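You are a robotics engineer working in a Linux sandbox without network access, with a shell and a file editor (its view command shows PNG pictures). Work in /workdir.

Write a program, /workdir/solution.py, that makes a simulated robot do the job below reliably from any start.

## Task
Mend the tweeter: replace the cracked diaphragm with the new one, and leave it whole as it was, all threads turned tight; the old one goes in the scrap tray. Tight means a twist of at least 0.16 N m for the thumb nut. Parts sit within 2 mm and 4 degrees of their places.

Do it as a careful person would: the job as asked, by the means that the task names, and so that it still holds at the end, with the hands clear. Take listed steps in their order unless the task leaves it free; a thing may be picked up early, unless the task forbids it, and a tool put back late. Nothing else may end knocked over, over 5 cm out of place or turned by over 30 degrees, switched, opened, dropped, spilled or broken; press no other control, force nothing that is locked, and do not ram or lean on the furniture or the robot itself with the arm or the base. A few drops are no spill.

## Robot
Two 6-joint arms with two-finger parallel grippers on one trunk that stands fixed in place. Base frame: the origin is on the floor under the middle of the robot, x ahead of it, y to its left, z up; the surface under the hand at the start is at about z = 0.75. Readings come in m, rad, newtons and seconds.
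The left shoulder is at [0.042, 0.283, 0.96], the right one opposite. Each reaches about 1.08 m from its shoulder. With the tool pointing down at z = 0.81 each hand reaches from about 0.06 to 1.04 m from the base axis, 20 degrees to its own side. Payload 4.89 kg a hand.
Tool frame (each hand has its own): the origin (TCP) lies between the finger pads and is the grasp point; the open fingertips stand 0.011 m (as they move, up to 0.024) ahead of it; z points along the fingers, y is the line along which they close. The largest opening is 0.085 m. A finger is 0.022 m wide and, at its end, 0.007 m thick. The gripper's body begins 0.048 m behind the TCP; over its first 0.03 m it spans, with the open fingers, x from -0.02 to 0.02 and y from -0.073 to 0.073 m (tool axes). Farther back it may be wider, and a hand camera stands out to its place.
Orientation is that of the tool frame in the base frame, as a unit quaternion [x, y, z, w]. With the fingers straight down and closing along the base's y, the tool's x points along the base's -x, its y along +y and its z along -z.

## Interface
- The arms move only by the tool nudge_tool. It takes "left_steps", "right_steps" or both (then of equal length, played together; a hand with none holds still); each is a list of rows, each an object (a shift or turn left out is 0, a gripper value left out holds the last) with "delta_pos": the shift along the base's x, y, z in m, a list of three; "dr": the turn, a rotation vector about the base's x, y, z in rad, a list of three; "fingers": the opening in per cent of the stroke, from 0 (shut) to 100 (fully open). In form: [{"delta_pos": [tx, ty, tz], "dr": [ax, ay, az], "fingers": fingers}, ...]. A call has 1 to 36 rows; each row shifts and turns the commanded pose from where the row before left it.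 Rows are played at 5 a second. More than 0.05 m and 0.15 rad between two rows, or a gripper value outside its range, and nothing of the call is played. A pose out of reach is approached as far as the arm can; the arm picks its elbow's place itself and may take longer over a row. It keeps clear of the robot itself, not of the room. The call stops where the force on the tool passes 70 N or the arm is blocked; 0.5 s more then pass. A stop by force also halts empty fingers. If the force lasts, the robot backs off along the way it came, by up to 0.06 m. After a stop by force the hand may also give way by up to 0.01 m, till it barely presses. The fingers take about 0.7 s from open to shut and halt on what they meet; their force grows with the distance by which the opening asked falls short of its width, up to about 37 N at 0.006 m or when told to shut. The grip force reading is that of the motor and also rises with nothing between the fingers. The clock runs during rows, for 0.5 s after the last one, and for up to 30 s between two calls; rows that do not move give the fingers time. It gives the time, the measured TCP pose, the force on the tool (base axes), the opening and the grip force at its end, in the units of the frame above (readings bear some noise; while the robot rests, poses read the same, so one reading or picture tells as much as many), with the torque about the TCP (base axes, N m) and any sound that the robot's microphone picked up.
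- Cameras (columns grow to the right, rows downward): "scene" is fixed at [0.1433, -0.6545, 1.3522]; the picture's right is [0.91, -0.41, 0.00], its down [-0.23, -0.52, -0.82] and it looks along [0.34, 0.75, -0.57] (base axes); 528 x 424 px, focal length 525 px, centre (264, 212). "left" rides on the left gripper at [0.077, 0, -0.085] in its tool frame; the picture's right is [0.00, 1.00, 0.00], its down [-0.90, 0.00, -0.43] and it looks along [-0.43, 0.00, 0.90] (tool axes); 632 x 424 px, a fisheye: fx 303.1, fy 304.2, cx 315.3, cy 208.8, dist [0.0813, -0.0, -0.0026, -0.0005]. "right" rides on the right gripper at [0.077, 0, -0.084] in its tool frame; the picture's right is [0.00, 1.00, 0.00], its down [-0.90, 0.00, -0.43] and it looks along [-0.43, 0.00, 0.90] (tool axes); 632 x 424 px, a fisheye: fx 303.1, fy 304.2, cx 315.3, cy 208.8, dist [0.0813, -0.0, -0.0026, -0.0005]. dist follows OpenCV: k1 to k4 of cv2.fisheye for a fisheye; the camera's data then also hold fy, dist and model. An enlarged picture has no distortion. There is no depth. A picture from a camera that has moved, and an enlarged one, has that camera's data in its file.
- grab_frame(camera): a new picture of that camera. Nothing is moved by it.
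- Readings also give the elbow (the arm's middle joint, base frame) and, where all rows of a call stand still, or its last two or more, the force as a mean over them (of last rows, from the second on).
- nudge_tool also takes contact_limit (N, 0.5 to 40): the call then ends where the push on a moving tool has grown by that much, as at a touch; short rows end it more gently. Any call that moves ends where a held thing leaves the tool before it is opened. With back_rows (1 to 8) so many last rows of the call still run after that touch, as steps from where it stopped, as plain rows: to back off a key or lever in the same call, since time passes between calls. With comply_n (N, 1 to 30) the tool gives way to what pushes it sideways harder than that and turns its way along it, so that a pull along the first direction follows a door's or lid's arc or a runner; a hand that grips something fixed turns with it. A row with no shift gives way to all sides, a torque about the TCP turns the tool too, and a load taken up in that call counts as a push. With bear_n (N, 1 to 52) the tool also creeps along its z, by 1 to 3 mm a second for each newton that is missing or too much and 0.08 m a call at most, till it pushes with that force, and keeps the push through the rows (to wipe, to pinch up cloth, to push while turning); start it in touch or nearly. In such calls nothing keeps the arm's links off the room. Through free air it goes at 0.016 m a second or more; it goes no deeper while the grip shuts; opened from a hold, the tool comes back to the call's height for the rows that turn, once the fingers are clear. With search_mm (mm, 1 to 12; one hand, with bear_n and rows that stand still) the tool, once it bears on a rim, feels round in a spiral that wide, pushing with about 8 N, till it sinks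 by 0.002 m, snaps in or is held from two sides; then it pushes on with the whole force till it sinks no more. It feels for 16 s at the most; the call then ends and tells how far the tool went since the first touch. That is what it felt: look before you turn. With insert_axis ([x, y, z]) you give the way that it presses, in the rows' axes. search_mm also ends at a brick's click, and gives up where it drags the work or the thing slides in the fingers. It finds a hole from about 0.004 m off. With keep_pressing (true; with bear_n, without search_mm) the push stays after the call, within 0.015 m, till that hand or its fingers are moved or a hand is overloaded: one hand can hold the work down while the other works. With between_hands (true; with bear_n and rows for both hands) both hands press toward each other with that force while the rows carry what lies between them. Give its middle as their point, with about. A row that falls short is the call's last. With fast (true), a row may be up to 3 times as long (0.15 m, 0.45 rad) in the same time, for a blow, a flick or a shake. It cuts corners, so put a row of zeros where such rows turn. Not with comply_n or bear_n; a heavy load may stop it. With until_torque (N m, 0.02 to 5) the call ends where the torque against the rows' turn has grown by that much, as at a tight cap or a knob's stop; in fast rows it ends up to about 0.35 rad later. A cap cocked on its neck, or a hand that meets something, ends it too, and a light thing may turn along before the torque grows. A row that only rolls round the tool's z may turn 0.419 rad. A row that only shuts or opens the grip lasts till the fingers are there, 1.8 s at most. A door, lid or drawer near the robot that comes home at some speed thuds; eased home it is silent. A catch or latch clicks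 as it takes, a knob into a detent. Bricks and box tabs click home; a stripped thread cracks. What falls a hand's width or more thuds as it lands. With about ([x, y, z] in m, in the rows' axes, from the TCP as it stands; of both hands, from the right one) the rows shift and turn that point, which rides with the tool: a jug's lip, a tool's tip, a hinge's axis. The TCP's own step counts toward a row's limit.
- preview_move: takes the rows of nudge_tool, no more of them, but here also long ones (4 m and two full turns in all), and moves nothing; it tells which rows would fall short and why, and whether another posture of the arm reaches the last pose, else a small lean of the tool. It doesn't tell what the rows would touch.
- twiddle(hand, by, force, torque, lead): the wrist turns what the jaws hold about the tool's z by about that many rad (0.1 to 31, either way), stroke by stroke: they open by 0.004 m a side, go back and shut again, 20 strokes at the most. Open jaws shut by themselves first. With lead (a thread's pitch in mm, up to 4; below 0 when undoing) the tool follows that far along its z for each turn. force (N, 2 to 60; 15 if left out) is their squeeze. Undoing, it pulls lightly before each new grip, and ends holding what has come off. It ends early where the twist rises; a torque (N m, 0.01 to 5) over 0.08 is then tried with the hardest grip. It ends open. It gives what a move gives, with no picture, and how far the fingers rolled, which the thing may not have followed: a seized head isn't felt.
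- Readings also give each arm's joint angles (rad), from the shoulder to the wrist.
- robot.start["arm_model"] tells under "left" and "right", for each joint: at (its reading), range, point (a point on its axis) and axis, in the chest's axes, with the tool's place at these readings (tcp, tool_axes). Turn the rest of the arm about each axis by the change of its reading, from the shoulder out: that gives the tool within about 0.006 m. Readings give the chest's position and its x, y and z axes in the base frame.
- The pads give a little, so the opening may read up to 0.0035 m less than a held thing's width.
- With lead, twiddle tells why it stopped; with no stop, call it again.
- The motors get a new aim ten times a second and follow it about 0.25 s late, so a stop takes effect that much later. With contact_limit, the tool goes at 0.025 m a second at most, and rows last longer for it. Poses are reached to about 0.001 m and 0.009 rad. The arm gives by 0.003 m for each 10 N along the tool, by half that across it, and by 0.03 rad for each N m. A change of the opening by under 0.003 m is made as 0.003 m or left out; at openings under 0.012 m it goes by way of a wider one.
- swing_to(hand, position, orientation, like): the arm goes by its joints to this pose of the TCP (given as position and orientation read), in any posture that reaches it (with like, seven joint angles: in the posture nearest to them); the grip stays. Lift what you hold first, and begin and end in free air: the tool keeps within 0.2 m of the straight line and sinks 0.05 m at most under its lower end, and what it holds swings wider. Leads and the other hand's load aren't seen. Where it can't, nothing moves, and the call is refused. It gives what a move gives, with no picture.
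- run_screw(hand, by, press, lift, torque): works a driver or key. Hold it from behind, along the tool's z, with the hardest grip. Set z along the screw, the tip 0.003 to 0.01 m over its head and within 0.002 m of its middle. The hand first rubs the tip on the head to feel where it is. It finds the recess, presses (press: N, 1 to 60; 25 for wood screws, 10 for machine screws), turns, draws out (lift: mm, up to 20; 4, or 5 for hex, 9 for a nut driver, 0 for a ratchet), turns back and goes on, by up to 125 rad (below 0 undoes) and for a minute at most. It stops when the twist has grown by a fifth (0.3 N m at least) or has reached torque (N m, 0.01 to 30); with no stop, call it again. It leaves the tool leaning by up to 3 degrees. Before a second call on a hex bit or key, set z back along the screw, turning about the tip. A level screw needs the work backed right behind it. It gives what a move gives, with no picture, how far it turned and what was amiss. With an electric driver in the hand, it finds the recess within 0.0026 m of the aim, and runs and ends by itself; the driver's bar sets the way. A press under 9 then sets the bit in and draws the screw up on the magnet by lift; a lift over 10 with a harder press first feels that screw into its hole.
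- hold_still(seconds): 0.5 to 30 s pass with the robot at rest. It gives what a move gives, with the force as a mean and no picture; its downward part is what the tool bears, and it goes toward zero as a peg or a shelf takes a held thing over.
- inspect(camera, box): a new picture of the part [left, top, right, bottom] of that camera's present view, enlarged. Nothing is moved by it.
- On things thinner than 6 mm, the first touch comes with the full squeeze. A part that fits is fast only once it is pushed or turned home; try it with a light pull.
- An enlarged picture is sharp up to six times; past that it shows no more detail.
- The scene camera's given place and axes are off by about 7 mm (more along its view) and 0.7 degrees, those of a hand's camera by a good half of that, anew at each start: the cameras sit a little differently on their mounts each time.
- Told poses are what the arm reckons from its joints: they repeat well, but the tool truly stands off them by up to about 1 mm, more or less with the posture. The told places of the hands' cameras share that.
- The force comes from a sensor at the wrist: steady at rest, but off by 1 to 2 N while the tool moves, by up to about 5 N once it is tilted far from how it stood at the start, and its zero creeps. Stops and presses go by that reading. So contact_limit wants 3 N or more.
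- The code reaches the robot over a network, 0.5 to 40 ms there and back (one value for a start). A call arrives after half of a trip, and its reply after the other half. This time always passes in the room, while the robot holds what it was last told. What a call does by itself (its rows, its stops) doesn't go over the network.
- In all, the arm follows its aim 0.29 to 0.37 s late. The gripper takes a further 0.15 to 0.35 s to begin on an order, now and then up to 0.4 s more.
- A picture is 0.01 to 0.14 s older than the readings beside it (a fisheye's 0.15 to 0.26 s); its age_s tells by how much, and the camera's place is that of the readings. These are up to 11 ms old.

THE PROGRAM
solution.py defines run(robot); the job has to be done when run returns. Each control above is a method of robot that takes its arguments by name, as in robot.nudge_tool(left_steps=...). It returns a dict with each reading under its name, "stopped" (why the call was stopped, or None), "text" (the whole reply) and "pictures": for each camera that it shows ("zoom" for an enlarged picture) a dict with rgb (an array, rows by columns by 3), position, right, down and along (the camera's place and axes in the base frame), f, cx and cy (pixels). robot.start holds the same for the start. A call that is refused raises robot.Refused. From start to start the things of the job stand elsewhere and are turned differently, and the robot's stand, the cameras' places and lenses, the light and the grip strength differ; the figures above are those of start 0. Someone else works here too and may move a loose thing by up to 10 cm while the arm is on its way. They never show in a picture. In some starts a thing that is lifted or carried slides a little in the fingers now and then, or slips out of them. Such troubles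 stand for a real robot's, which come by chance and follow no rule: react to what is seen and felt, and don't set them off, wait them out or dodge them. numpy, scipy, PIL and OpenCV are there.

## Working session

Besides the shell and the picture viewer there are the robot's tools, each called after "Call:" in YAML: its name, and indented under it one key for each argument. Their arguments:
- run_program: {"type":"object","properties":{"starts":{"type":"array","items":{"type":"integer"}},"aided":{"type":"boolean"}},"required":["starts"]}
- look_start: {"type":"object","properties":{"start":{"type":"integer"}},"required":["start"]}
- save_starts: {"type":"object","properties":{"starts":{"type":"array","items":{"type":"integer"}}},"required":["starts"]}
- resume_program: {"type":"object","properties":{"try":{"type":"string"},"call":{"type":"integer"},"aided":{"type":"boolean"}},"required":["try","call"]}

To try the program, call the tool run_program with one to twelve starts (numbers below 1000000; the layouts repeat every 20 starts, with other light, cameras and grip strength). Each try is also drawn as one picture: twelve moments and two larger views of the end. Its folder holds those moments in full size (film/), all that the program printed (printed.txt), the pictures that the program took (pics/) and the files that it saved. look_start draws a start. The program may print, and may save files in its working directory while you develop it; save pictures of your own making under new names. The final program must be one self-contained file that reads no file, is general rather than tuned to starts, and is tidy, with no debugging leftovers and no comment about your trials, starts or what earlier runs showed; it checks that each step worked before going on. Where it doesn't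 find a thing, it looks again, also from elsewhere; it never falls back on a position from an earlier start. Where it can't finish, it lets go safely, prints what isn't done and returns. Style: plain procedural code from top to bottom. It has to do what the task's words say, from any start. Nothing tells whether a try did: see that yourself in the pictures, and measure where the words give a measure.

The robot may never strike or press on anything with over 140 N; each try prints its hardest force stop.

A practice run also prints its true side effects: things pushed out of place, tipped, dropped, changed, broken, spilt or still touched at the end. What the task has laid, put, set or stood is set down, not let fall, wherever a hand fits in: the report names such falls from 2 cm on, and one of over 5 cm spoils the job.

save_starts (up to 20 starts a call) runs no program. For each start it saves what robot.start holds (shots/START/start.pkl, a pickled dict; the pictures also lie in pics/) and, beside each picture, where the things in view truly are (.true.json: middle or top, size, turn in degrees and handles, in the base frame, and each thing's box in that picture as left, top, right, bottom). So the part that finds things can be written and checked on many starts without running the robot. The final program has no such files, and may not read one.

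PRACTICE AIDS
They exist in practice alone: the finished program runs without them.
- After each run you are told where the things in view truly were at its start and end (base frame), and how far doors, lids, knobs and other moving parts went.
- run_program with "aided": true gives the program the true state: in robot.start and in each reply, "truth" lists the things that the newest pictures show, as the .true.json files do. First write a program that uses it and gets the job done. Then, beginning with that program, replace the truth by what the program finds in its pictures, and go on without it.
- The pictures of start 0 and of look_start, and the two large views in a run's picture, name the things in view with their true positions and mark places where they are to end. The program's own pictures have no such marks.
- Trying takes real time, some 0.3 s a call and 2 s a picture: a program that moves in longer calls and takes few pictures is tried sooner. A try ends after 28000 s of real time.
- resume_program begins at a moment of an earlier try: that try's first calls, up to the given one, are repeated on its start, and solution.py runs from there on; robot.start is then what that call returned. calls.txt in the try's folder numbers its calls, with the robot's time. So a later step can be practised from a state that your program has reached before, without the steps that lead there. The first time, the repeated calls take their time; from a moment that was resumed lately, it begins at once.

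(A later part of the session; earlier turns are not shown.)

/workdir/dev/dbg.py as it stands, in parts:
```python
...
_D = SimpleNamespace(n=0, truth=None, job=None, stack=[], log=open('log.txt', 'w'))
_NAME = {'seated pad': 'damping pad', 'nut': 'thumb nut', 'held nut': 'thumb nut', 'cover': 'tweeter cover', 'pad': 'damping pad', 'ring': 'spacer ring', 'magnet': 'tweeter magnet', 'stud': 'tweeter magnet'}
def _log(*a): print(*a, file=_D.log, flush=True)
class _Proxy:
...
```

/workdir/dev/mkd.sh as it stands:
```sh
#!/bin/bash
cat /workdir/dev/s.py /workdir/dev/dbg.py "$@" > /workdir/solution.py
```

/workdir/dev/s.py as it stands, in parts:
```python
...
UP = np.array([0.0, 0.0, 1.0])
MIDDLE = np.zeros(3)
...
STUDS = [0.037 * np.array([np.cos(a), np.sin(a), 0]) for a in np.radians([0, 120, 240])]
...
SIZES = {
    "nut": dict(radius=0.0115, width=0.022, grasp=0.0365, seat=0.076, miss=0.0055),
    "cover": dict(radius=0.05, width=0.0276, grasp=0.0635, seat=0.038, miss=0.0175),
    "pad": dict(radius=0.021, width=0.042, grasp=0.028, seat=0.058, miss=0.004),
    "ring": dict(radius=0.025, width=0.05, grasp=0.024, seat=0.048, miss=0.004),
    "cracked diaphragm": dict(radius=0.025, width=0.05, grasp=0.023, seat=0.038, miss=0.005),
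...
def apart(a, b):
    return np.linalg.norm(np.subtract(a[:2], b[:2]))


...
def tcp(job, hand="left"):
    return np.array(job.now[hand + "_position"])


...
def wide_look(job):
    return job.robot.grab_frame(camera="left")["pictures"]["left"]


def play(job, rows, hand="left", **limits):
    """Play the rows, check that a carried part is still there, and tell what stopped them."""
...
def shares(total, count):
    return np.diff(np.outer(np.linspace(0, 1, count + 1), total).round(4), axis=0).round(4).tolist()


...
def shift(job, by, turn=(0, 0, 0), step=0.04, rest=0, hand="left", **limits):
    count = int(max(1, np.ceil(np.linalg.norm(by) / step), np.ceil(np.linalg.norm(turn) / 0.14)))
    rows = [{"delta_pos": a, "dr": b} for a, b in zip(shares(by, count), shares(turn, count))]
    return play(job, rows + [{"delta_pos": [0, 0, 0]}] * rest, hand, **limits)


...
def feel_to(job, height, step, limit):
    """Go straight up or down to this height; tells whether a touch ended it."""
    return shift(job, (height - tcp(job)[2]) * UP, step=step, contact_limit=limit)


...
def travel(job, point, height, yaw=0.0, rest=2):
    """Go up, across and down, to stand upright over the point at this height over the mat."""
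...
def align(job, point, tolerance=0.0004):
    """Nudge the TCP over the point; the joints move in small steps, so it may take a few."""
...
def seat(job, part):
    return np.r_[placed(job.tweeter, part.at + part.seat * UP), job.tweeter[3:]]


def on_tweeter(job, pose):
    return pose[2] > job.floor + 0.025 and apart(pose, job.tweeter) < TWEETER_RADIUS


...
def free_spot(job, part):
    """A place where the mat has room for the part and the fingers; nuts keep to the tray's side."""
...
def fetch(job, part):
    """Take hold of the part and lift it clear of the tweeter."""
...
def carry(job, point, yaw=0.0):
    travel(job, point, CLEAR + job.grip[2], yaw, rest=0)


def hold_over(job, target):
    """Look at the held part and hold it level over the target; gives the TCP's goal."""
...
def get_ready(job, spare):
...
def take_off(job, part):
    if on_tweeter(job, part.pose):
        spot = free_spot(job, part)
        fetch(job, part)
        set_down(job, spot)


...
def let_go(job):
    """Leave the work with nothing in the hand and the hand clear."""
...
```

```bash
cd /workdir; cat > dev/x3.py <<'EOF'

# ---- drop statistics
def _truth_of(job, part, near):
    travel(job, job.tweeter, 0.3); wide_look(job)
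    name = _NAME.get(part.kind, part.kind)
    ts = [t for t in _D.truth if t['name'] == name]
    others = [o for o in job.parts if o is not part and o.kind == part.kind]
    for o in others:
        if ts:
            t = min(ts, key=lambda t: apart(t['centre'], o.pose))
            if apart(t['centre'], o.pose) < 0.01: ts.remove(t)
    return min(ts, key=lambda t: apart(t['centre'], near)) if ts else None

def _drop(job, part, phase, spot, rng):
    s = seat(job, part); g = {'fingers': (part.width + 0.003) / 0.00085}
    start = 'tw' if on_tweeter(job, part.pose) else 'mat'
    fetch(job, part)
    here, there = (s, spot) if start == 'tw' else (part.pose, s)
    if phase == 'A': carry(job, s, job.tweeter[5]); hold_over(job, s)
    if phase == 'B':
        carry(job, s, job.tweeter[5]); goal = hold_over(job, s)
        feel_to(job, goal[2] + part.miss + (0.011 if part.kind == 'nut' else 0.005), 0.004, 4); goal = hold_over(job, s); align(job, goal)
    if phase in 'DE':
        carry(job, spot)
        if phase == 'E': shift(job, -0.058 * UP)
    rows = [g]
    if phase in 'CS':
        carry(job, here)
        way = np.r_[np.array(there[:2]) - tcp(job)[:2], 0]
        n = int(np.ceil(np.linalg.norm(way) / (0.04 if phase == 'C' else 0.02)))
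        rows = [{'delta_pos': d} for d in shares(way, n)]
        rows[rng.integers(max(1, n - 1))].update(g)
    job.held = None
    play(job, rows); job.robot.hold_still(seconds=1.0)
    at = tcp(job)
    t = _truth_of(job, part, at)
    print('DROP', part.kind, phase, start, t and (np.round(np.array(t['centre'][:2]) - job.tweeter[:2], 3).tolist(), 'from hand', round(apart(t['centre'], at), 3), 'z', np.round(np.array(t['foot_top_z']) - 0.76, 3).tolist(), 'tilt', t['tilt']), 'pic', _D.n, file=_D.log, flush=True)
    if not t: return False
    part.pose = np.r_[t['centre'][:2], t['foot_top_z'][0], 0, 0, np.radians(t['yaw'] + 90) if part.kind == 'cover' else 0]
    return t['tilt'] < 3

def run(robot):
    robot = _Proxy(robot)
    rng = np.random.default_rng(int(robot.start['pictures']['scene']['rgb'].sum()) % 100000)
    nuts = [SimpleNamespace(kind="nut", at=at, pose=None, **SIZES["nut"]) for at in STUDS]
    cover, pad, ring, cracked, spare = others = [SimpleNamespace(kind=kind, at=MIDDLE, pose=None, **SIZES[kind]) for kind in ("cover", "pad", "ring", "cracked diaphragm", "new diaphragm")]
    job = SimpleNamespace(robot=robot, now=robot.start, mount=np.zeros(6), floor=0.76, held=None, parts=nuts + others)
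    get_ready(job, spare)
    for part in nuts + [cover, pad, ring, cracked, spare]:
        try:
            ok = True
            for k in range(3 if part.kind == 'nut' else 2):
                phases = 'ABCSDE' if part.kind != 'cover' else 'ACSD'
                if part is spare: phases = 'CSD'
                ok = _drop(job, part, phases[rng.integers(len(phases))], free_spot(job, part), rng)
                if not ok: break
            if ok: take_off(job, part)
            elif part.kind != 'nut' and on_tweeter(job, part.pose): break
        except Trouble as e:
            _log('DROP trouble', part.kind, e); let_go(job)
            if part.kind != 'nut': break
EOF
bash dev/mkd.sh dev/x3.py
```

```text
(no output)
```

Call:
run_program:
  starts: [41,42,43,44,45,56,57,58]
  aided: true

```text
start 41: the program ran to its end; ended at 384 s after 266 calls; force stops 0; side effects: none; picture: runs/020_start41/film.png
truly, at the start (base frame, m): new diaphragm middle [0.387, -0.048, 0.768], turned -90.0 degrees; tweeter cover middle [0.342, 0.08, 0.822], turned -90.0 degrees; thumb nut middle [0.379, 0.08, 0.846], turned -90.0 degrees; thumb nut middle [0.324, 0.112, 0.846], turned -90.0 degrees; thumb nut middle [0.324, 0.048, 0.846], turned -90.0 degrees; scrap tray top [0.327, -0.165, 0.764], turned -90.0 degrees; heavy stapler lever middle [0.787, 0.285, 0.954], turned to -0.0 degrees (shut 0.0, open 32.0); paper roll middle [0.525, 0.255, 0.778], turned 180.0 degrees; staple strip middle [0.53, 0.34, 0.755], turned -90.0 degrees; tweeter leaflet middle [0.553, -0.001, 0.881], turned -88.0 degrees; heavy stapler staple magazine middle [0.84, 0.284, 0.807], slid to 0.0 (shut 0.0, open 0.085); heavy stapler middle [0.77, 0.285, 0.802], turned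 -90.0 degrees; hole punch lever middle [0.829, 0.064, 0.929], turned to -0.0 degrees (shut 0.0, open 34.0); pencil middle [0.59, 0.425, 0.753], turned -90.0 degrees; pencil middle [0.59, 0.449, 0.753], turned -90.0 degrees; pencil middle [0.59, 0.473, 0.753], turned -90.0 degrees
truly, at the end (base frame, m): new diaphragm middle [0.387, -0.048, 0.768], turned -90.0 degrees; tweeter cover middle [0.342, 0.08, 0.822], turned -90.0 degrees; thumb nut middle [0.321, -0.032, 0.77], turned -30.0 degrees; thumb nut middle [0.315, 0.074, 0.846], turned -105.0 degrees; thumb nut middle [0.324, 0.048, 0.846], turned -90.0 degrees; scrap tray top [0.327, -0.165, 0.764], turned -90.0 degrees; tweeter magnet middle [0.342, 0.08, 0.804], turned -90.0 degrees; repair work board middle [0.342, 0.08, 0.758], turned -90.0 degrees; tweeter leaflet middle [0.553, -0.001, 0.881], turned -88.0 degrees; scrap tray middle [0.327, -0.165, 0.772], turned -90.0 degrees; paper roll middle [0.525, 0.255, 0.778], turned 180.0 degrees; staple strip middle [0.53, 0.34, 0.755], turned -90.0 degrees; letter middle [0.568, -0.4, 0.752], turned -178.0 degrees; letter middle [0.568, -0.4, 0.751], turned 180.0 degrees; wad of receipts middle [0.38, -0.72, 0.754], turned -76.0 degrees; adding machine zero key middle [0.679, -0.151, 0.781], slid to -0.0 (shut 0.0, open 0.003)
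truly, parts that move: heavy stapler lever turns from 0 (shut) to 32 (open) degrees: -0 at the start, -0 to -0 on the way, -0 at the end; heavy stapler staple magazine slides from 0 (shut) to 85 (open) mm: 0 at the start, 0 to 0 on the way, 0 at the end; hole punch lever turns from 0 (shut) to 34 (open) degrees: -0 at the start, -0 to -0 on the way, -0 at the end; adding machine zero key slides from 0 (shut) to 3 (open) mm: -0 at the start, -0 to -0 on the way, -0 at the end; adding machine total key slides from 0 (shut) to 3 (open) mm: -0 at the start, -0 to -0 on the way, -0 at the end; adding machine two key slides from 0 (shut) to 3 (open) mm: -0 at the start, -0 to -0 on the way, -0 at the end; adding machine three key slides from 0 (shut) to 3 (open) mm: -0 at the start, -0 to -0 on the way, -0 at the end; adding machine one key slides from 0 (shut) to 3 (open) mm: -0 at the start, -0 to -0 on the way, -0 at the end

start 42: the program ran to its end; ended at 701 s after 480 calls; force stops 0; side effects: hd cracked was dropped, not set down; picture: runs/020_start42/film.png
truly, at the start (base frame, m): new diaphragm middle [0.437, -0.048, 0.768], turned -90.0 degrees; tweeter cover middle [0.392, 0.08, 0.822], turned -90.0 degrees; thumb nut middle [0.429, 0.08, 0.846], turned -90.0 degrees; thumb nut middle [0.374, 0.112, 0.846], turned -90.0 degrees; thumb nut middle [0.374, 0.048, 0.846], turned -90.0 degrees; scrap tray top [0.377, -0.165, 0.764], turned -90.0 degrees; heavy stapler lever middle [0.837, 0.285, 0.954], turned to -0.0 degrees (shut 0.0, open 32.0); paper roll middle [0.575, 0.255, 0.778], turned 180.0 degrees; staple strip middle [0.58, 0.34, 0.755], turned -90.0 degrees; pencil middle [0.64, 0.425, 0.753], turned -90.0 degrees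; pencil middle [0.64, 0.449, 0.753], turned -90.0 degrees; pencil middle [0.64, 0.473, 0.753], turned -90.0 degrees; pencil middle [0.64, 0.497, 0.753], turned -90.0 degrees; label printer print key middle [0.813, 0.545, 0.836], slid to -0.0 (shut 0.0, open 0.003); heavy stapler middle [0.82, 0.285, 0.802], turned -90.0 degrees; heavy stapler staple magazine middle [0.89, 0.284, 0.807], slid to 0.0 (shut 0.0, open 0.085)
truly, at the end (base frame, m): new diaphragm middle [0.388, 0.231, 0.772], turned 9.0 degrees; spacer ring middle [0.444, 0.171, 0.767], turned 88.0 degrees; damping pad middle [0.374, 0.199, 0.766], turned -56.0 degrees; tweeter cover middle [0.345, 0.335, 0.784], turned -90.0 degrees; thumb nut middle [0.375, -0.018, 0.77], turned -131.0 degrees; thumb nut middle [0.35, -0.003, 0.771], turned -1.0 degrees; thumb nut middle [0.427, -0.01, 0.77], turned -138.0 degrees; cracked diaphragm middle [0.406, 0.16, 0.777], turned -85.0 degrees; scrap tray top [0.377, -0.165, 0.764], turned -90.0 degrees; tweeter magnet middle [0.392, 0.08, 0.804], turned -90.0 degrees; repair work board middle [0.392, 0.08, 0.758], turned -90.0 degrees; tweeter leaflet middle [0.612, -0.02, 0.881], turned -90.0 degrees; paper roll middle [0.575, 0.255, 0.778], turned 180.0 degrees; scrap tray middle [0.377, -0.165, 0.772], turned -90.0 degrees; letter middle [0.618, -0.4, 0.752], turned -178.0 degrees; letter middle [0.618, -0.4, 0.751], turned 180.0 degrees
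truly, parts that move: heavy stapler lever turns from 0 (shut) to 32 (open) degrees: -0 at the start, -0 to -0 on the way, -0 at the end; label printer print key slides from 0 (shut) to 3 (open) mm: -0 at the start, -0 to -0 on the way, -0 at the end; heavy stapler staple magazine slides from 0 (shut) to 85 (open) mm: 0 at the start, 0 to 0 on the way, 0 at the end; adding machine total key slides from 0 (shut) to 3 (open) mm: -0 at the start, -0 to -0 on the way, -0 at the end; adding machine three key slides from 0 (shut) to 3 (open) mm: -0 at the start, -0 to -0 on the way, -0 at the end; adding machine plus key slides from 0 (shut) to 3 (open) mm: -0 at the start, -0 to -0 on the way, -0 at the end; adding machine six key slides from 0 (shut) to 3 (open) mm: -0 at the start, -0 to -0 on the way, -0 at the end; adding machine minus key slides from 0 (shut) to 3 (open) mm: -0 at the start, -0 to -0 on the way, -0 at the end

start 43: the program ran to its end; ended at 428 s after 271 calls; force stops 0; side effects: none; picture: runs/020_start43/film.png
truly, at the start (base frame, m): new diaphragm middle [0.487, 0.052, 0.768], turned -90.0 degrees; tweeter cover middle [0.442, 0.18, 0.822], turned -90.0 degrees; thumb nut middle [0.479, 0.18, 0.846], turned -90.0 degrees; thumb nut middle [0.424, 0.212, 0.846], turned -90.0 degrees; thumb nut middle [0.424, 0.148, 0.846], turned -90.0 degrees; scrap tray top [0.427, -0.065, 0.764], turned -90.0 degrees; tweeter leaflet middle [0.66, 0.097, 0.881], turned -88.0 degrees; scrap tray middle [0.427, -0.065, 0.772], turned -90.0 degrees; paper roll middle [0.625, 0.355, 0.778], turned 180.0 degrees; staple strip middle [0.63, 0.44, 0.755], turned -90.0 degrees; heavy stapler lever middle [0.887, 0.385, 0.954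], turned to -0.0 degrees (shut 0.0, open 32.0); tweeter magnet middle [0.442, 0.18, 0.804], turned -90.0 degrees; repair work board middle [0.442, 0.18, 0.758], turned -90.0 degrees; pencil middle [0.69, 0.525, 0.753], turned -90.0 degrees; letter middle [0.668, -0.3, 0.752], turned -178.0 degrees; letter middle [0.668, -0.3, 0.751], turned 180.0 degrees
truly, at the end (base frame, m): new diaphragm middle [0.487, 0.052, 0.768], turned -90.0 degrees; tweeter cover middle [0.442, 0.18, 0.822], turned -90.0 degrees; thumb nut middle [0.453, 0.069, 0.771], turned -169.0 degrees; thumb nut middle [0.439, 0.216, 0.847], turned 89.0 degrees; thumb nut middle [0.392, 0.054, 0.771], turned -127.0 degrees; scrap tray top [0.427, -0.065, 0.764], turned -90.0 degrees; tweeter magnet middle [0.442, 0.179, 0.804], turned -90.0 degrees; repair work board middle [0.442, 0.18, 0.758], turned -90.0 degrees; tweeter leaflet middle [0.66, 0.097, 0.881], turned -88.0 degrees; scrap tray middle [0.427, -0.065, 0.772], turned -90.0 degrees; paper roll middle [0.625, 0.355, 0.778], turned 180.0 degrees; staple strip middle [0.63, 0.44, 0.755], turned -90.0 degrees; wad of receipts middle [0.48, -0.62, 0.754], turned -76.0 degrees; tax form middle [0.385, -0.67, 0.756], its own corners [[0.221, -0.61, 0.735], [0.286, -0.816, 0.751], [0.551, -0.73, 0.758], [0.484, -0.524, 0.758]], 100% lying open; adding machine zero key middle [0.779, -0.051, 0.781], slid to -0.0 (shut 0.0, open 0.003); adding machine one key middle [0.806, -0.023, 0.787], slid to -0.0 (shut 0.0, open 0.003)
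truly, parts that move: heavy stapler lever turns from 0 (shut) to 32 (open) degrees: -0 at the start, -0 to -0 on the way, -0 at the end; hole punch chad tray slides from 0 (shut) to 120 (open) mm: 0 at the start, 0 to 0 on the way, 0 at the end; hole punch lever turns from 0 (shut) to 34 (open) degrees: -0 at the start, -0 to -0 on the way, -0 at the end; adding machine zero key slides from 0 (shut) to 3 (open) mm: -0 at the start, -0 to -0 on the way, -0 at the end; adding machine one key slides from 0 (shut) to 3 (open) mm: -0 at the start, -0 to -0 on the way, -0 at the end

start 44: the program ran to its end; ended at 777 s after 514 calls; force stops 0; side effects: none; picture: runs/020_start44/film.png
truly, at the start (base frame, m): new diaphragm middle [0.487, 0.052, 0.768], turned -90.0 degrees; tweeter cover middle [0.442, 0.18, 0.822], turned -90.0 degrees; thumb nut middle [0.479, 0.18, 0.846], turned -90.0 degrees; thumb nut middle [0.424, 0.212, 0.846], turned -90.0 degrees; thumb nut middle [0.424, 0.148, 0.846], turned -90.0 degrees; scrap tray top [0.427, -0.065, 0.764], turned -90.0 degrees; paper roll middle [0.625, 0.355, 0.778], turned 180.0 degrees; tweeter leaflet middle [0.655, 0.092, 0.881], turned -91.0 degrees; staple strip middle [0.63, 0.44, 0.755], turned -90.0 degrees; pencil middle [0.69, 0.525, 0.753], turned -90.0 degrees; scrap tray middle [0.427, -0.065, 0.772], turned -90.0 degrees; pencil middle [0.69, 0.549, 0.753], turned -90.0 degrees; pencil middle [0.69, 0.573, 0.753], turned -90.0 degrees; pencil middle [0.69, 0.597, 0.753], turned -90.0 degrees; heavy stapler lever middle [0.887, 0.385, 0.954], turned to -0.0 degrees (shut 0.0, open 32.0); label cassette middle [0.67, 0.67, 0.774], turned -90.0 degrees
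truly, at the end (base frame, m): new diaphragm middle [0.487, 0.052, 0.768], turned -90.0 degrees; spacer ring middle [0.442, 0.181, 0.817], turned -88.0 degrees; damping pad middle [0.374, 0.341, 0.766], turned -91.0 degrees; tweeter cover middle [0.443, 0.269, 0.803], turned -89.0 degrees; thumb nut middle [0.421, 0.068, 0.77], turned 30.0 degrees; thumb nut middle [0.38, 0.097, 0.77], turned 22.0 degrees; thumb nut middle [0.377, 0.03, 0.77], turned -113.0 degrees; cracked diaphragm middle [0.442, 0.179, 0.806], turned -89.0 degrees; scrap tray top [0.427, -0.065, 0.764], turned -90.0 degrees; tweeter magnet middle [0.442, 0.179, 0.804], turned -89.0 degrees; repair work board middle [0.442, 0.18, 0.758], turned -90.0 degrees; tweeter leaflet middle [0.655, 0.092, 0.881], turned -91.0 degrees; paper roll middle [0.625, 0.355, 0.778], turned 180.0 degrees; scrap tray middle [0.427, -0.065, 0.772], turned -90.0 degrees; wad of receipts middle [0.48, -0.62, 0.754], turned -76.0 degrees; tax form middle [0.385, -0.67, 0.756], its own corners [[0.221, -0.61, 0.735], [0.286, -0.816, 0.751], [0.551, -0.73, 0.758], [0.484, -0.524, 0.758]], 100% lying open
truly, parts that move: heavy stapler lever turns from 0 (shut) to 32 (open) degrees: -0 at the start, -0 to -0 on the way, -0 at the end; hole punch chad tray slides from 0 (shut) to 120 (open) mm: 0 at the start, 0 to 0 on the way, 0 at the end; hole punch lever turns from 0 (shut) to 34 (open) degrees: -0 at the start, -0 to -0 on the way, -0 at the end

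start 45: the program ran to its end; ended at 751 s after 537 calls; force stops 0; side effects: none; picture: runs/020_start45/film.png
truly, at the start (base frame, m): new diaphragm middle [0.437, 0.002, 0.768], turned -90.0 degrees; tweeter cover middle [0.392, 0.13, 0.822], turned -90.0 degrees; thumb nut middle [0.429, 0.13, 0.846], turned -90.0 degrees; thumb nut middle [0.374, 0.162, 0.846], turned -90.0 degrees; thumb nut middle [0.374, 0.098, 0.846], turned -90.0 degrees; scrap tray top [0.377, -0.115, 0.764], turned -90.0 degrees; tweeter leaflet middle [0.596, 0.043, 0.881], turned -90.0 degrees; heavy stapler lever middle [0.837, 0.335, 0.954], turned to -0.0 degrees (shut 0.0, open 32.0); paper roll middle [0.575, 0.305, 0.778], turned 180.0 degrees; adding machine total key middle [0.729, -0.129, 0.781], slid to -0.0 (shut 0.0, open 0.003); adding machine zero key middle [0.729, -0.101, 0.781], slid to -0.0 (shut 0.0, open 0.003); staple strip middle [0.58, 0.39, 0.755], turned -90.0 degrees; scrap tray middle [0.377, -0.115, 0.772], turned -90.0 degrees; adding machine three key middle [0.756, -0.129, 0.787], slid to -0.0 (shut 0.0, open 0.003); adding machine two key middle [0.756, -0.101, 0.787], slid to -0.0 (shut 0.0, open 0.003); adding machine plus key middle [0.756, -0.157, 0.787], slid to -0.0 (shut 0.0, open 0.003)
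truly, at the end (base frame, m): new diaphragm middle [0.397, 0.242, 0.777], turned -108.0 degrees; spacer ring middle [0.439, 0.213, 0.774], turned -78.0 degrees; damping pad middle [0.404, 0.218, 0.766], turned 107.0 degrees; tweeter cover middle [0.3, 0.263, 0.784], turned 109.0 degrees; thumb nut middle [0.381, 0.032, 0.77], turned -172.0 degrees; thumb nut middle [0.361, -0.018, 0.77], turned 68.0 degrees; thumb nut middle [0.331, 0.009, 0.771], turned -171.0 degrees; cracked diaphragm middle [0.516, 0.129, 0.772], turned 97.0 degrees; scrap tray top [0.377, -0.115, 0.764], turned -90.0 degrees; tweeter magnet middle [0.392, 0.13, 0.804], turned -89.0 degrees; repair work board middle [0.392, 0.13, 0.758], turned -90.0 degrees; tweeter leaflet middle [0.596, 0.043, 0.881], turned -90.0 degrees; paper roll middle [0.575, 0.305, 0.778], turned 180.0 degrees; scrap tray middle [0.377, -0.115, 0.772], turned -90.0 degrees; wad of receipts middle [0.43, -0.67, 0.754], turned -76.0 degrees; letter middle [0.618, -0.35, 0.752], turned -178.0 degrees
truly, parts that move: heavy stapler lever turns from 0 (shut) to 32 (open) degrees: -0 at the start, -0 to -0 on the way, -0 at the end; adding machine total key slides from 0 (shut) to 3 (open) mm: -0 at the start, -0 to -0 on the way, -0 at the end; adding machine zero key slides from 0 (shut) to 3 (open) mm: -0 at the start, -0 to -0 on the way, -0 at the end; adding machine three key slides from 0 (shut) to 3 (open) mm: -0 at the start, -0 to -0 on the way, -0 at the end; adding machine two key slides from 0 (shut) to 3 (open) mm: -0 at the start, -0 to -0 on the way, -0 at the end; adding machine plus key slides from 0 (shut) to 3 (open) mm: -0 at the start, -0 to -0 on the way, -0 at the end; hole punch lever turns from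 0 (shut) to 34 (open) degrees: -0 at the start, -0 to -0 on the way, -0 at the end; adding machine one key slides from 0 (shut) to 3 (open) mm: -0 at the start, -0 to -0 on the way, -0 at the end

start 56: the program ran to its end; ended at 407 s after 286 calls; force stops 0; side effects: none; picture: runs/020_start56/film.png
truly, at the start (base frame, m): new diaphragm middle [0.437, 0.102, 0.768], turned -90.0 degrees; tweeter cover middle [0.392, 0.23, 0.822], turned -90.0 degrees; thumb nut middle [0.429, 0.23, 0.846], turned -90.0 degrees; thumb nut middle [0.374, 0.262, 0.846], turned -90.0 degrees; thumb nut middle [0.374, 0.198, 0.846], turned -90.0 degrees; scrap tray top [0.377, -0.015, 0.764], turned -90.0 degrees; tweeter leaflet middle [0.606, 0.148, 0.881], turned -90.0 degrees; staple strip middle [0.58, 0.49, 0.755], turned -90.0 degrees; paper roll middle [0.575, 0.405, 0.778], turned 180.0 degrees; scrap tray middle [0.377, -0.015, 0.772], turned -90.0 degrees; pencil middle [0.64, 0.575, 0.753], turned -90.0 degrees; pencil middle [0.64, 0.599, 0.753], turned -90.0 degrees; pencil middle [0.64, 0.623, 0.753], turned -90.0 degrees; label cassette middle [0.62, 0.72, 0.774], turned -90.0 degrees; pencil middle [0.64, 0.647, 0.753], turned -90.0 degrees; tweeter magnet middle [0.392, 0.23, 0.804], turned -90.0 degrees
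truly, at the end (base frame, m): new diaphragm middle [0.437, 0.102, 0.768], turned -90.0 degrees; tweeter cover middle [0.392, 0.23, 0.822], turned -90.0 degrees; thumb nut middle [0.373, 0.114, 0.77], turned -32.0 degrees; thumb nut middle [0.359, 0.228, 0.846], turned 179.0 degrees; thumb nut middle [0.374, 0.198, 0.846], turned -90.0 degrees; scrap tray top [0.377, -0.015, 0.764], turned -90.0 degrees; tweeter magnet middle [0.392, 0.23, 0.804], turned -90.0 degrees; repair work board middle [0.392, 0.23, 0.758], turned -90.0 degrees; tweeter leaflet middle [0.606, 0.148, 0.881], turned -90.0 degrees; scrap tray middle [0.377, -0.015, 0.772], turned -90.0 degrees; paper roll middle [0.575, 0.405, 0.778], turned 180.0 degrees; staple strip middle [0.58, 0.49, 0.755], turned -90.0 degrees; wad of receipts middle [0.43, -0.57, 0.754], turned -76.0 degrees; tax form middle [0.335, -0.62, 0.756], its own corners [[0.171, -0.56, 0.735], [0.236, -0.766, 0.751], [0.501, -0.68, 0.758], [0.434, -0.474, 0.758]], 100% lying open; adding machine zero key middle [0.729, -0.001, 0.781], slid to -0.0 (shut 0.0, open 0.003); adding machine one key middle [0.756, 0.027, 0.787], slid to -0.0 (shut 0.0, open 0.003)
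truly, parts that move: heavy stapler lever turns from 0 (shut) to 32 (open) degrees: -0 at the start, -0 to -0 on the way, -0 at the end; hole punch chad tray slides from 0 (shut) to 120 (open) mm: 0 at the start, 0 to 0 on the way, 0 at the end; hole punch lever turns from 0 (shut) to 34 (open) degrees: -0 at the start, -0 to -0 on the way, -0 at the end; adding machine zero key slides from 0 (shut) to 3 (open) mm: -0 at the start, -0 to -0 on the way, -0 at the end; adding machine one key slides from 0 (shut) to 3 (open) mm: -0 at the start, -0 to -0 on the way, -0 at the end

start 57: the program ran to its end; ended at 500 s after 328 calls; force stops 0; side effects: none; picture: runs/020_start57/film.png
truly, at the start (base frame, m): new diaphragm middle [0.487, -0.048, 0.768], turned -90.0 degrees; tweeter cover middle [0.442, 0.08, 0.822], turned -90.0 degrees; thumb nut middle [0.479, 0.08, 0.846], turned -90.0 degrees; thumb nut middle [0.424, 0.112, 0.846], turned -90.0 degrees; thumb nut middle [0.424, 0.048, 0.846], turned -90.0 degrees; scrap tray top [0.427, -0.165, 0.764], turned -90.0 degrees; tweeter leaflet middle [0.661, -0.002, 0.881], turned -91.0 degrees; adding machine plus key middle [0.806, -0.207, 0.787], slid to -0.0 (shut 0.0, open 0.003); adding machine minus key middle [0.833, -0.207, 0.793], slid to -0.0 (shut 0.0, open 0.003); adding machine clear key middle [0.861, -0.207, 0.799], slid to -0.0 (shut 0.0, open 0.003); scrap tray middle [0.427, -0.165, 0.772], turned -90.0 degrees; paper roll middle [0.625, 0.255, 0.778], turned 180.0 degrees; adding machine power key middle [0.896, -0.233, 0.806], slid to -0.0 (shut 0.0, open 0.003); letter middle [0.668, -0.4, 0.752], turned -178.0 degrees; letter middle [0.668, -0.4, 0.751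], turned 180.0 degrees; adding machine middle [0.882, -0.165, 0.781], turned -90.0 degrees
truly, at the end (base frame, m): new diaphragm middle [0.489, -0.05, 0.768], turned -90.0 degrees; tweeter cover middle [0.443, 0.081, 0.822], turned -90.0 degrees; thumb nut middle [0.469, -0.024, 0.774], turned -146.0 degrees; thumb nut middle [0.443, 0.116, 0.847], turned -84.0 degrees; thumb nut middle [0.417, -0.032, 0.77], turned -139.0 degrees; scrap tray top [0.427, -0.165, 0.764], turned -90.0 degrees; tweeter magnet middle [0.443, 0.08, 0.804], turned -90.0 degrees; repair work board middle [0.442, 0.08, 0.758], turned -90.0 degrees; tweeter leaflet middle [0.661, -0.002, 0.881], turned -91.0 degrees; paper roll middle [0.625, 0.255, 0.778], turned 180.0 degrees; scrap tray middle [0.427, -0.165, 0.772], turned -90.0 degrees; staple strip middle [0.63, 0.34, 0.755], turned -90.0 degrees; wad of receipts middle [0.48, -0.72, 0.754], turned -76.0 degrees; letter middle [0.668, -0.4, 0.752], turned -178.0 degrees; letter middle [0.668, -0.4, 0.751], turned 180.0 degrees
truly, parts that move: adding machine plus key slides from 0 (shut) to 3 (open) mm: -0 at the start, -0 to -0 on the way, -0 at the end; adding machine minus key slides from 0 (shut) to 3 (open) mm: -0 at the start, -0 to -0 on the way, -0 at the end; adding machine clear key slides from 0 (shut) to 3 (open) mm: -0 at the start, -0 to -0 on the way, -0 at the end; adding machine power key slides from 0 (shut) to 3 (open) mm: -0 at the start, -0 to -0 on the way, -0 at the end; heavy stapler lever turns from 0 (shut) to 32 (open) degrees: -0 at the start, -0 to -0 on the way, -0 at the end; hole punch chad tray slides from 0 (shut) to 120 (open) mm: 0 at the start, 0 to 0 on the way, 0 at the end

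start 58: the program ran to its end; ended at 644 s after 423 calls; force stops 0; side effects: none; picture: runs/020_start58/film.png
truly, at the start (base frame, m): new diaphragm middle [0.487, 0.102, 0.768], turned -90.0 degrees; tweeter cover middle [0.442, 0.23, 0.822], turned -90.0 degrees; thumb nut middle [0.479, 0.23, 0.846], turned -90.0 degrees; thumb nut middle [0.424, 0.262, 0.846], turned -90.0 degrees; thumb nut middle [0.424, 0.198, 0.846], turned -90.0 degrees; scrap tray top [0.427, -0.015, 0.764], turned -90.0 degrees; staple strip middle [0.63, 0.49, 0.755], turned -90.0 degrees; paper roll middle [0.625, 0.405, 0.778], turned 180.0 degrees; scrap tray middle [0.427, -0.015, 0.772], turned -90.0 degrees; pencil middle [0.69, 0.575, 0.753], turned -90.0 degrees; tweeter leaflet middle [0.658, 0.133, 0.881], turned -92.0 degrees; pencil middle [0.69, 0.599, 0.753], turned -90.0 degrees; pencil middle [0.69, 0.623, 0.753], turned -90.0 degrees; label cassette middle [0.67, 0.72, 0.774], turned -90.0 degrees; pencil middle [0.69, 0.647, 0.753], turned -90.0 degrees; tweeter magnet middle [0.442, 0.23, 0.804], turned -90.0 degrees
truly, at the end (base frame, m): new diaphragm middle [0.487, 0.102, 0.768], turned -90.0 degrees; spacer ring middle [0.443, 0.229, 0.815], turned -90.0 degrees; damping pad middle [0.443, 0.229, 0.824], turned -90.0 degrees; tweeter cover middle [0.442, 0.38, 0.784], turned -89.0 degrees; thumb nut middle [0.497, 0.175, 0.771], turned -140.0 degrees; thumb nut middle [0.423, 0.116, 0.77], turned -41.0 degrees; thumb nut middle [0.381, 0.082, 0.77], turned -114.0 degrees; cracked diaphragm middle [0.443, 0.229, 0.806], turned -90.0 degrees; scrap tray top [0.427, -0.015, 0.764], turned -90.0 degrees; tweeter magnet middle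 [0.443, 0.229, 0.804], turned -90.0 degrees; scrap tray middle [0.427, -0.015, 0.772], turned -90.0 degrees; tweeter leaflet middle [0.658, 0.133, 0.881], turned -92.0 degrees; repair work board middle [0.443, 0.23, 0.758], turned -90.0 degrees; wad of receipts middle [0.48, -0.57, 0.754], turned -76.0 degrees; tax form middle [0.385, -0.62, 0.756], its own corners [[0.221, -0.56, 0.735], [0.286, -0.766, 0.751], [0.551, -0.68, 0.758], [0.484, -0.474, 0.758]], 100% lying open; paper roll middle [0.625, 0.405, 0.778], turned 180.0 degrees
truly, parts that move: heavy stapler lever turns from 0 (shut) to 32 (open) degrees: -0 at the start, -0 to -0 on the way, -0 at the end; adding machine total key slides from 0 (shut) to 3 (open) mm: -0 at the start, -0 to -0 on the way, -0 at the end; adding machine three key slides from 0 (shut) to 3 (open) mm: -0 at the start, -0 to -0 on the way, -0 at the end; adding machine plus key slides from 0 (shut) to 3 (open) mm: -0 at the start, -0 to -0 on the way, -0 at the end; adding machine six key slides from 0 (shut) to 3 (open) mm: -0 at the start, -0 to -0 on the way, -0 at the end
```

```bash
cd /workdir; grep -H "^DROP" runs/020_*/log.txt | sed 's/runs.020_start//; s/.log.txt:DROP//' | sort -k2,3 -s | cut -c1-150
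```

```text
45 cover C tw ([-0.092, 0.133], 'from hand', np.float64(0.093), 'z', [0.0, 0.049], 'tilt', 180) pic 43
42 cover D tw ([-0.001, 0.148], 'from hand', np.float64(0.001), 'z', [0.0, 0.049], 'tilt', 0) pic 32
42 cover D mat ([-0.047, 0.254], 'from hand', np.float64(0.001), 'z', [0.0, 0.049], 'tilt', 0) pic 37
58 cover D tw ([-0.001, 0.15], 'from hand', np.float64(0.001), 'z', [0.0, 0.049], 'tilt', 0) pic 48
44 cover S tw ([0.001, 0.087], 'from hand', np.float64(0.064), 'z', [-0.002, 0.09], 'tilt', 26) pic 48
42 cracked diaphragm S tw ([0.014, 0.08], 'from hand', np.float64(0.098), 'z', [-0.002, 0.035], 'tilt', 21) pic 56
45 cracked diaphragm A tw ([-0.0, -0.0], 'from hand', np.float64(0.001), 'z', [0.038, 0.055], 'tilt', 0) pic 59
45 cracked diaphragm S tw ([0.124, -0.001], 'from hand', np.float64(0.206), 'z', [-0.018, 0.043], 'tilt', 117) pic 62
42 new diaphragm D mat ([0.035, 0.174], 'from hand', np.float64(0.001), 'z', [0.0, 0.017], 'tilt', 0) pic 59
42 new diaphragm S mat ([-0.004, 0.15], 'from hand', np.float64(0.151), 'z', [-0.009, 0.033], 'tilt', 158) pic 62
45 new diaphragm D mat ([0.009, 0.168], 'from hand', np.float64(0.001), 'z', [0.0, 0.017], 'tilt', 0) pic 65
45 new diaphragm S mat ([0.005, 0.112], 'from hand', np.float64(0.112), 'z', [-0.004, 0.039], 'tilt', 23) pic 68
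41 nut A mat ([0.037, -0.0], 'from hand', np.float64(0.001), 'z', [0.082, 0.103], 'tilt', 0) pic 18
42 nut A tw ([-0.019, -0.033], 'from hand', np.float64(0.002), 'z', [0.082, 0.103], 'tilt', 0) pic 26
43 nut A tw ([-0.003, 0.033], 'from hand', np.float64(0.014), 'z', [0.072, 0.102], 'tilt', 90) pic 26
44 nut A tw ([0.037, 0.001], 'from hand', np.float64(0.001), 'z', [0.082, 0.103], 'tilt', 0) pic 15
44 nut A tw ([-0.018, -0.032], 'from hand', np.float64(0.001), 'z', [0.082, 0.103], 'tilt', 0) pic 35
44 nut A mat ([-0.018, -0.032], 'from hand', np.float64(0.001), 'z', [0.082, 0.103], 'tilt', 0) pic 42
45 nut A tw ([0.037, -0.0], 'from hand', np.float64(0.001), 'z', [0.082, 0.103], 'tilt', 0) pic 20
56 nut A tw ([0.037, -0.0], 'from hand', np.float64(0.001), 'z', [0.082, 0.103], 'tilt', 0) pic 15
57 nut A tw ([-0.0, 0.033], 'from hand', np.float64(0.017), 'z', [0.072, 0.102], 'tilt', 90) pic 31
58 nut A mat ([-0.019, 0.031], 'from hand', np.float64(0.001), 'z', [0.082, 0.103], 'tilt', 0) pic 27
58 nut A mat ([-0.018, -0.033], 'from hand', np.float64(0.001), 'z', [0.082, 0.103], 'tilt', 0) pic 37
43 nut B mat ([-0.019, 0.032], 'from hand', np.float64(0.001), 'z', [0.082, 0.103], 'tilt', 0) pic 22
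44 nut B mat ([-0.019, 0.033], 'from hand', np.float64(0.001), 'z', [0.082, 0.103], 'tilt', 0) pic 28
45 nut B tw ([0.037, -0.0], 'from hand', np.float64(0.001), 'z', [0.082, 0.103], 'tilt', 0) pic 16
45 nut B mat ([-0.019, 0.032], 'from hand', np.float64(0.0), 'z', [0.082, 0.103], 'tilt', 0) pic 34
57 nut B tw ([-0.018, 0.032], 'from hand', np.float64(0.001), 'z', [0.082, 0.103], 'tilt', 0) pic 22
57 nut B tw ([-0.018, 0.032], 'from hand', np.float64(0.001), 'z', [0.082, 0.103], 'tilt', 0) pic 27
58 nut B tw ([-0.018, -0.033], 'from hand', np.float64(0.001), 'z', [0.082, 0.103], 'tilt', 0) pic 42
41 nut C tw ([-0.01, -0.093], 'from hand', np.float64(0.022), 'z', [0.0, 0.021], 'tilt', 0) pic 14
41 nut C mat ([-0.027, -0.006], 'from hand', np.float64(0.039), 'z', [0.076, 0.097], 'tilt', 0) pic 27
42 nut C tw ([-0.013, -0.101], 'from hand', np.float64(0.017), 'z', [0.0, 0.021], 'tilt', 0) pic 14
42 nut C tw ([0.035, -0.091], 'from hand', np.float64(0.094), 'z', [0.0, 0.021], 'tilt', 180) pic 29
43 nut C tw ([0.011, -0.111], 'from hand', np.float64(0.031), 'z', [-0.004, 0.026], 'tilt', 90) pic 14
57 nut C tw ([-0.025, -0.112], 'from hand', np.float64(0.014), 'z', [-0.008, 0.027], 'tilt', 71) pic 34
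41 nut D tw ([-0.021, -0.112], 'from hand', np.float64(0.0), 'z', [0.0, 0.021], 'tilt', 0) pic 21
41 nut D tw ([-0.063, -0.146], 'from hand', np.float64(0.001), 'z', [0.0, 0.021], 'tilt', 0) pic 24
42 nut D tw ([-0.041, -0.148], 'from hand', np.float64(0.001), 'z', [0.0, 0.021], 'tilt', 0) pic 19
43 nut D tw ([-0.036, -0.136], 'from hand', np.float64(0.001), 'z', [0.0, 0.021], 'tilt', 0) pic 17
43 nut D tw ([-0.05, -0.126], 'from hand', np.float64(0.017), 'z', [-0.004, 0.026], 'tilt', 90) pic 29
44 nut D tw ([-0.022, -0.119], 'from hand', np.float64(0.0), 'z', [0.0, 0.021], 'tilt', 0) pic 18
45 nut D tw ([-0.032, -0.147], 'from hand', np.float64(0.0), 'z', [0.0, 0.021], 'tilt', 0) pic 26
45 nut D mat ([-0.06, -0.12], 'from hand', np.float64(0.0), 'z', [0.0, 0.021], 'tilt', 0) pic 29
45 nut D tw ([-0.061, -0.121], 'from hand', np.float64(0.018), 'z', [-0.004, 0.026], 'tilt', 90) pic 40
58 nut D tw ([-0.02, -0.115], 'from hand', np.float64(0.0), 'z', [0.0, 0.021], 'tilt', 0) pic 23
44 nut E tw ([-0.065, -0.09], 'from hand', np.float64(0.0), 'z', [0.0, 0.021], 'tilt', 0) pic 23
56 nut E tw ([-0.019, -0.116], 'from hand', np.float64(0.001), 'z', [0.0, 0.021], 'tilt', 0) pic 21
56 nut E tw ([-0.063, -0.148], 'from hand', np.float64(0.001), 'z', [0.0, 0.021], 'tilt', 0) pic 24
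56 nut E mat ([-0.066, -0.092], 'from hand', np.float64(0.001), 'z', [0.0, 0.021], 'tilt', 0) pic 27
58 nut E tw ([-0.02, -0.114], 'from hand', np.float64(0.001), 'z', [0.0, 0.021], 'tilt', 0) pic 14
42 nut S mat ([-0.041, -0.084], 'from hand', np.float64(0.118), 'z', [-0.004, 0.026], 'tilt', 90) pic 22
44 nut S tw ([-0.062, -0.082], 'from hand', np.float64(0.009), 'z', [0.0, 0.021], 'tilt', 0) pic 31
44 nut S tw ([-0.044, -0.097], 'from hand', np.float64(0.057), 'z', [0.0, 0.021], 'tilt', 0) pic 38
45 nut S tw ([-0.011, -0.098], 'from hand', np.float64(0.025), 'z', [0.0, 0.021], 'tilt', 0) pic 23
56 nut S tw ([0.03, -0.012], 'from hand', np.float64(0.115), 'z', [0.076, 0.098], 'tilt', 2) pic 18
56 nut S mat ([-0.033, -0.003], 'from hand', np.float64(0.038), 'z', [0.076, 0.097], 'tilt', 0) pic 30
57 nut S tw ([-0.012, -0.1], 'from hand', np.float64(0.016), 'z', [0.0, 0.021], 'tilt', 0) pic 14
57 nut S mat ([0.027, -0.104], 'from hand', np.float64(0.105), 'z', [-0.004, 0.032], 'tilt', 117) pic 17
58 nut S mat ([0.054, -0.054], 'from hand', np.float64(0.056), 'z', [-0.004, 0.026], 'tilt', 90) pic 17
58 nut S tw ([-0.02, -0.026], 'from hand', np.float64(0.089), 'z', [0.097, 0.118], 'tilt', 0) pic 20
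58 nut S tw ([-0.055, -0.129], 'from hand', np.float64(0.02), 'z', [0.0, 0.021], 'tilt', 0) pic 33
42 pad A mat ([-0.001, -0.001], 'from hand', np.float64(0.001), 'z', [0.058, 0.071], 'tilt', 0) pic 44
44 pad B tw ([-0.0, -0.0], 'from hand', np.float64(0.001), 'z', [0.058, 0.071], 'tilt', 0) pic 53
45 pad C mat ([0.012, 0.088], 'from hand', np.float64(0.089), 'z', [0.0, 0.013], 'tilt', 180) pic 49
45 pad D tw ([0.016, 0.119], 'from hand', np.float64(0.002), 'z', [0.0, 0.013], 'tilt', 0) pic 46
44 pad E tw ([-0.068, 0.162], 'from hand', np.float64(0.0), 'z', [0.0, 0.013], 'tilt', 0) pic 56
42 pad S tw ([-0.016, 0.121], 'from hand', np.float64(0.002), 'z', [0.0, 0.013], 'tilt', 0) pic 40
44 ring B mat ([-0.0, 0.002], 'from hand', np.float64(0.001), 'z', [0.047, 0.067], 'tilt', 5) pic 64
42 ring C mat ([0.052, 0.09], 'from hand', np.float64(0.105), 'z', [0.0, 0.014], 'tilt', 180) pic 53
45 ring D tw ([0.061, 0.146], 'from hand', np.float64(0.001), 'z', [0.0, 0.014], 'tilt', 0) pic 52
44 ring E tw ([0.062, 0.192], 'from hand', np.float64(0.0), 'z', [0.0, 0.014], 'tilt', 0) pic 59
42 ring S tw ([0.043, 0.075], 'from hand', np.float64(0.038), 'z', [0.0, 0.014], 'tilt', 0) pic 50
45 ring S mat ([0.04, 0.092], 'from hand', np.float64(0.1), 'z', [-0.001, 0.031], 'tilt', 20) pic 55
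41 trouble cover the fingers met something on the way down
43 trouble cover the fingers met something on the way down
56 trouble cover the fingers met something on the way down
57 trouble cover the fingers met something on the way down
58 trouble cover there is no free place on the mat
41 trouble nut the fingers met something on the way down
41 trouble nut the fingers met something on the way down
42 trouble nut it slipped out of the fingers
44 trouble nut it slipped out of the fingers
56 trouble nut the fingers met something on the way down
56 trouble nut the fingers met something on the way down
```

```bash
cd /workdir; f(){ cut -c1-200 | sed 's/STOP stopped in row/STOP/'; }; for s in 42 44; do echo == $s; grep -B12 -A1 "^TROUBLE.*slipped" runs/020_start$s/log.txt | f; done; grep -l "slipped\|left the tool" runs/*/log.txt runs/*/calls.txt runs/*/printed.txt 2>/dev/null
```

```text
== 42
   preview [ 0.3278 -0.0514] every row is in reach
  reach_for/look_from_above t=146.5 d=[ -12.5 -100.9    0. ] w=[-0.002  0.006 -0.004]   -> p=[ 0.3785 -0.0209  0.9791] q6=0.7 F=[0.0, -0.1, -0.3] Tz=0.01 gap=0.025 g=0.1  
  reach_for/look_from_above t=148.0 d=[  0.5   0.9 -59.7] w=[ 0.     0.    -0.004]   -> p=[ 0.3794 -0.0193  0.9199] q6=0.688 F=[0.6, -0.3, -0.2] Tz=0.03 gap=0.025 g=0.1  
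   pic 16 inspect
   see nut pic 16 0.01s  | q=0.95 [ 0.3794 -0.0197  0.76  ] [0. 0. 0.] col=[38.07  0.83] err=[0.4 0.3 0. ] yaw=-44.0 tilt=0
  reach_for/release      t=149.3 d=[0. 0. 0.] w=[0 0 0] [33.0]  -> p=[ 0.3793 -0.0192  0.9199] q6=0.688 F=[0.2, -0.4, 0.1] Tz=0.03 gap=0.0328 g=0.1  
  fetch/reach_for        t=150.7 d=[0. 0. 0.] w=[0.    0.    1.256]   -> p=[ 0.3793 -0.0193  0.9199] q6=1.943 F=[-0.2, -0.1, 0.0] Tz=0.02 gap=0.0328 g=0.0  
  fetch/reach_for        t=151.6 d=[ 0.1 -0.4 -0.5] w=[0.    0.003 0.   ]   -> p=[ 0.38   -0.02    0.9196] q6=1.941 F=[0.3, -0.5, -0.1] Tz=0.02 gap=0.0328 g=0.0  
  fetch/reach_for        t=157.2 d=[   0.     0.  -123.1] w=[0. 0. 0.]  [5] -> p=[ 0.3799 -0.0204  0.7964] q6=1.943 F=[0.3, -0.2, 0.2] Tz=0.02 gap=0.0328 g=0.0  
  reach_for/align        t=158.1 d=[-0.3  0.4  0. ] w=[0. 0. 0.]   -> p=[ 0.3791 -0.0195  0.7963] q6=1.943 F=[0.7, -0.2, -0.1] Tz=0.03 gap=0.0328 g=0.1  
  fetch/squeeze          t=160.0 d=[0. 0. 0.] w=[0 0 0] [18.0]  -> p=[ 0.3792 -0.0193  0.7964] q6=1.946 F=[0.1, 0.2, -0.3] Tz=0.02 gap=0.0211 g=16.6  
  carry                  t=161.3 d=[  0.    0.  107.4] w=[0. 0. 0.]   -> p=[ 0.3795 -0.0197  0.8765] q6=1.946 F=[0.2, -0.7, -0.5] Tz=0.0 gap=0.0183 g=0.0 STOP 4 (left hand): the held th
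TROUBLE in carry it slipped out of the fingers
DROP trouble nut it slipped out of the fingers
== 44
  free_spot              t=200.7 d=[ -0.1   0.3 -80.3] w=[0. 0. 0.]   -> p=[0.4424 0.1796 0.9797] q6=0.258 F=[0.7, -0.2, 0.6] Tz=0.01 gap=0.0248 g=0.1  
   pic 19 grab_frame
   preview [0.3663 0.0594] every row is in reach
  reach_for/look_from_above t=202.3 d=[ -22.4 -119.6    0. ] w=[0. 0. 0.]   -> p=[0.4195 0.0598 0.9794] q6=0.52 F=[0.1, -0.9, 0.3] Tz=-0.01 gap=0.0248 g=0.0  
  reach_for/look_from_above t=203.8 d=[  0.5   0.2 -59.5] w=[-0.002  0.     0.   ]   -> p=[0.4203 0.0604 0.9207] q6=0.517 F=[0.1, -0.8, 0.8] Tz=0.0 gap=0.0248 g=0.0  
   pic 20 inspect
   see nut pic 20 0.04s  | q=0.94 [0.4201 0.0595 0.76  ] [0. 0. 0.] col=[37.76  0.86] err=[ 0.1 -0.5  0. ] yaw=127.0 tilt=0
  reach_for/release      t=205.1 d=[0. 0. 0.] w=[0 0 0] [33.0]  -> p=[0.4202 0.0604 0.9208] q6=0.517 F=[0.0, -1.0, 1.0] Tz=0.01 gap=0.0328 g=0.0  
  fetch/reach_for        t=206.0 d=[-0.1 -0.9 -0.9] w=[0. 0. 0.]   -> p=[0.4206 0.0591 0.9195] q6=0.52 F=[-0.3, -0.4, 0.6] Tz=0.0 gap=0.0328 g=0.0  
  fetch/reach_for        t=211.7 d=[   0.    0. -123.] w=[0. 0. 0.]  [5] -> p=[0.4206 0.0595 0.7963] q6=0.518 F=[0.1, -0.1, -0.1] Tz=0.01 gap=0.0328 g=0.0  
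  fetch/squeeze          t=213.7 d=[0. 0. 0.] w=[0 0 0] [18.0]  -> p=[0.4205 0.0595 0.7963] q6=0.518 F=[0.2, -0.1, 0.1] Tz=0.01 gap=0.0228 g=23.5  
  carry                  t=215.1 d=[  0.    0.  107.9] w=[0. 0. 0.]   -> p=[0.4201 0.0596 0.8839] q6=0.518 F=[0.5, -0.2, -0.2] Tz=0.0 gap=0.0176 g=0.1 STOP 5 (left hand): the held thing
TROUBLE in carry it slipped out of the fingers
DROP trouble nut it slipped out of the fingers
runs/013_start5/log.txt
runs/019_start26/log.txt
runs/020_start42/log.txt
runs/020_start44/log.txt
runs/013_start5/printed.txt
runs/019_start26/printed.txt
```

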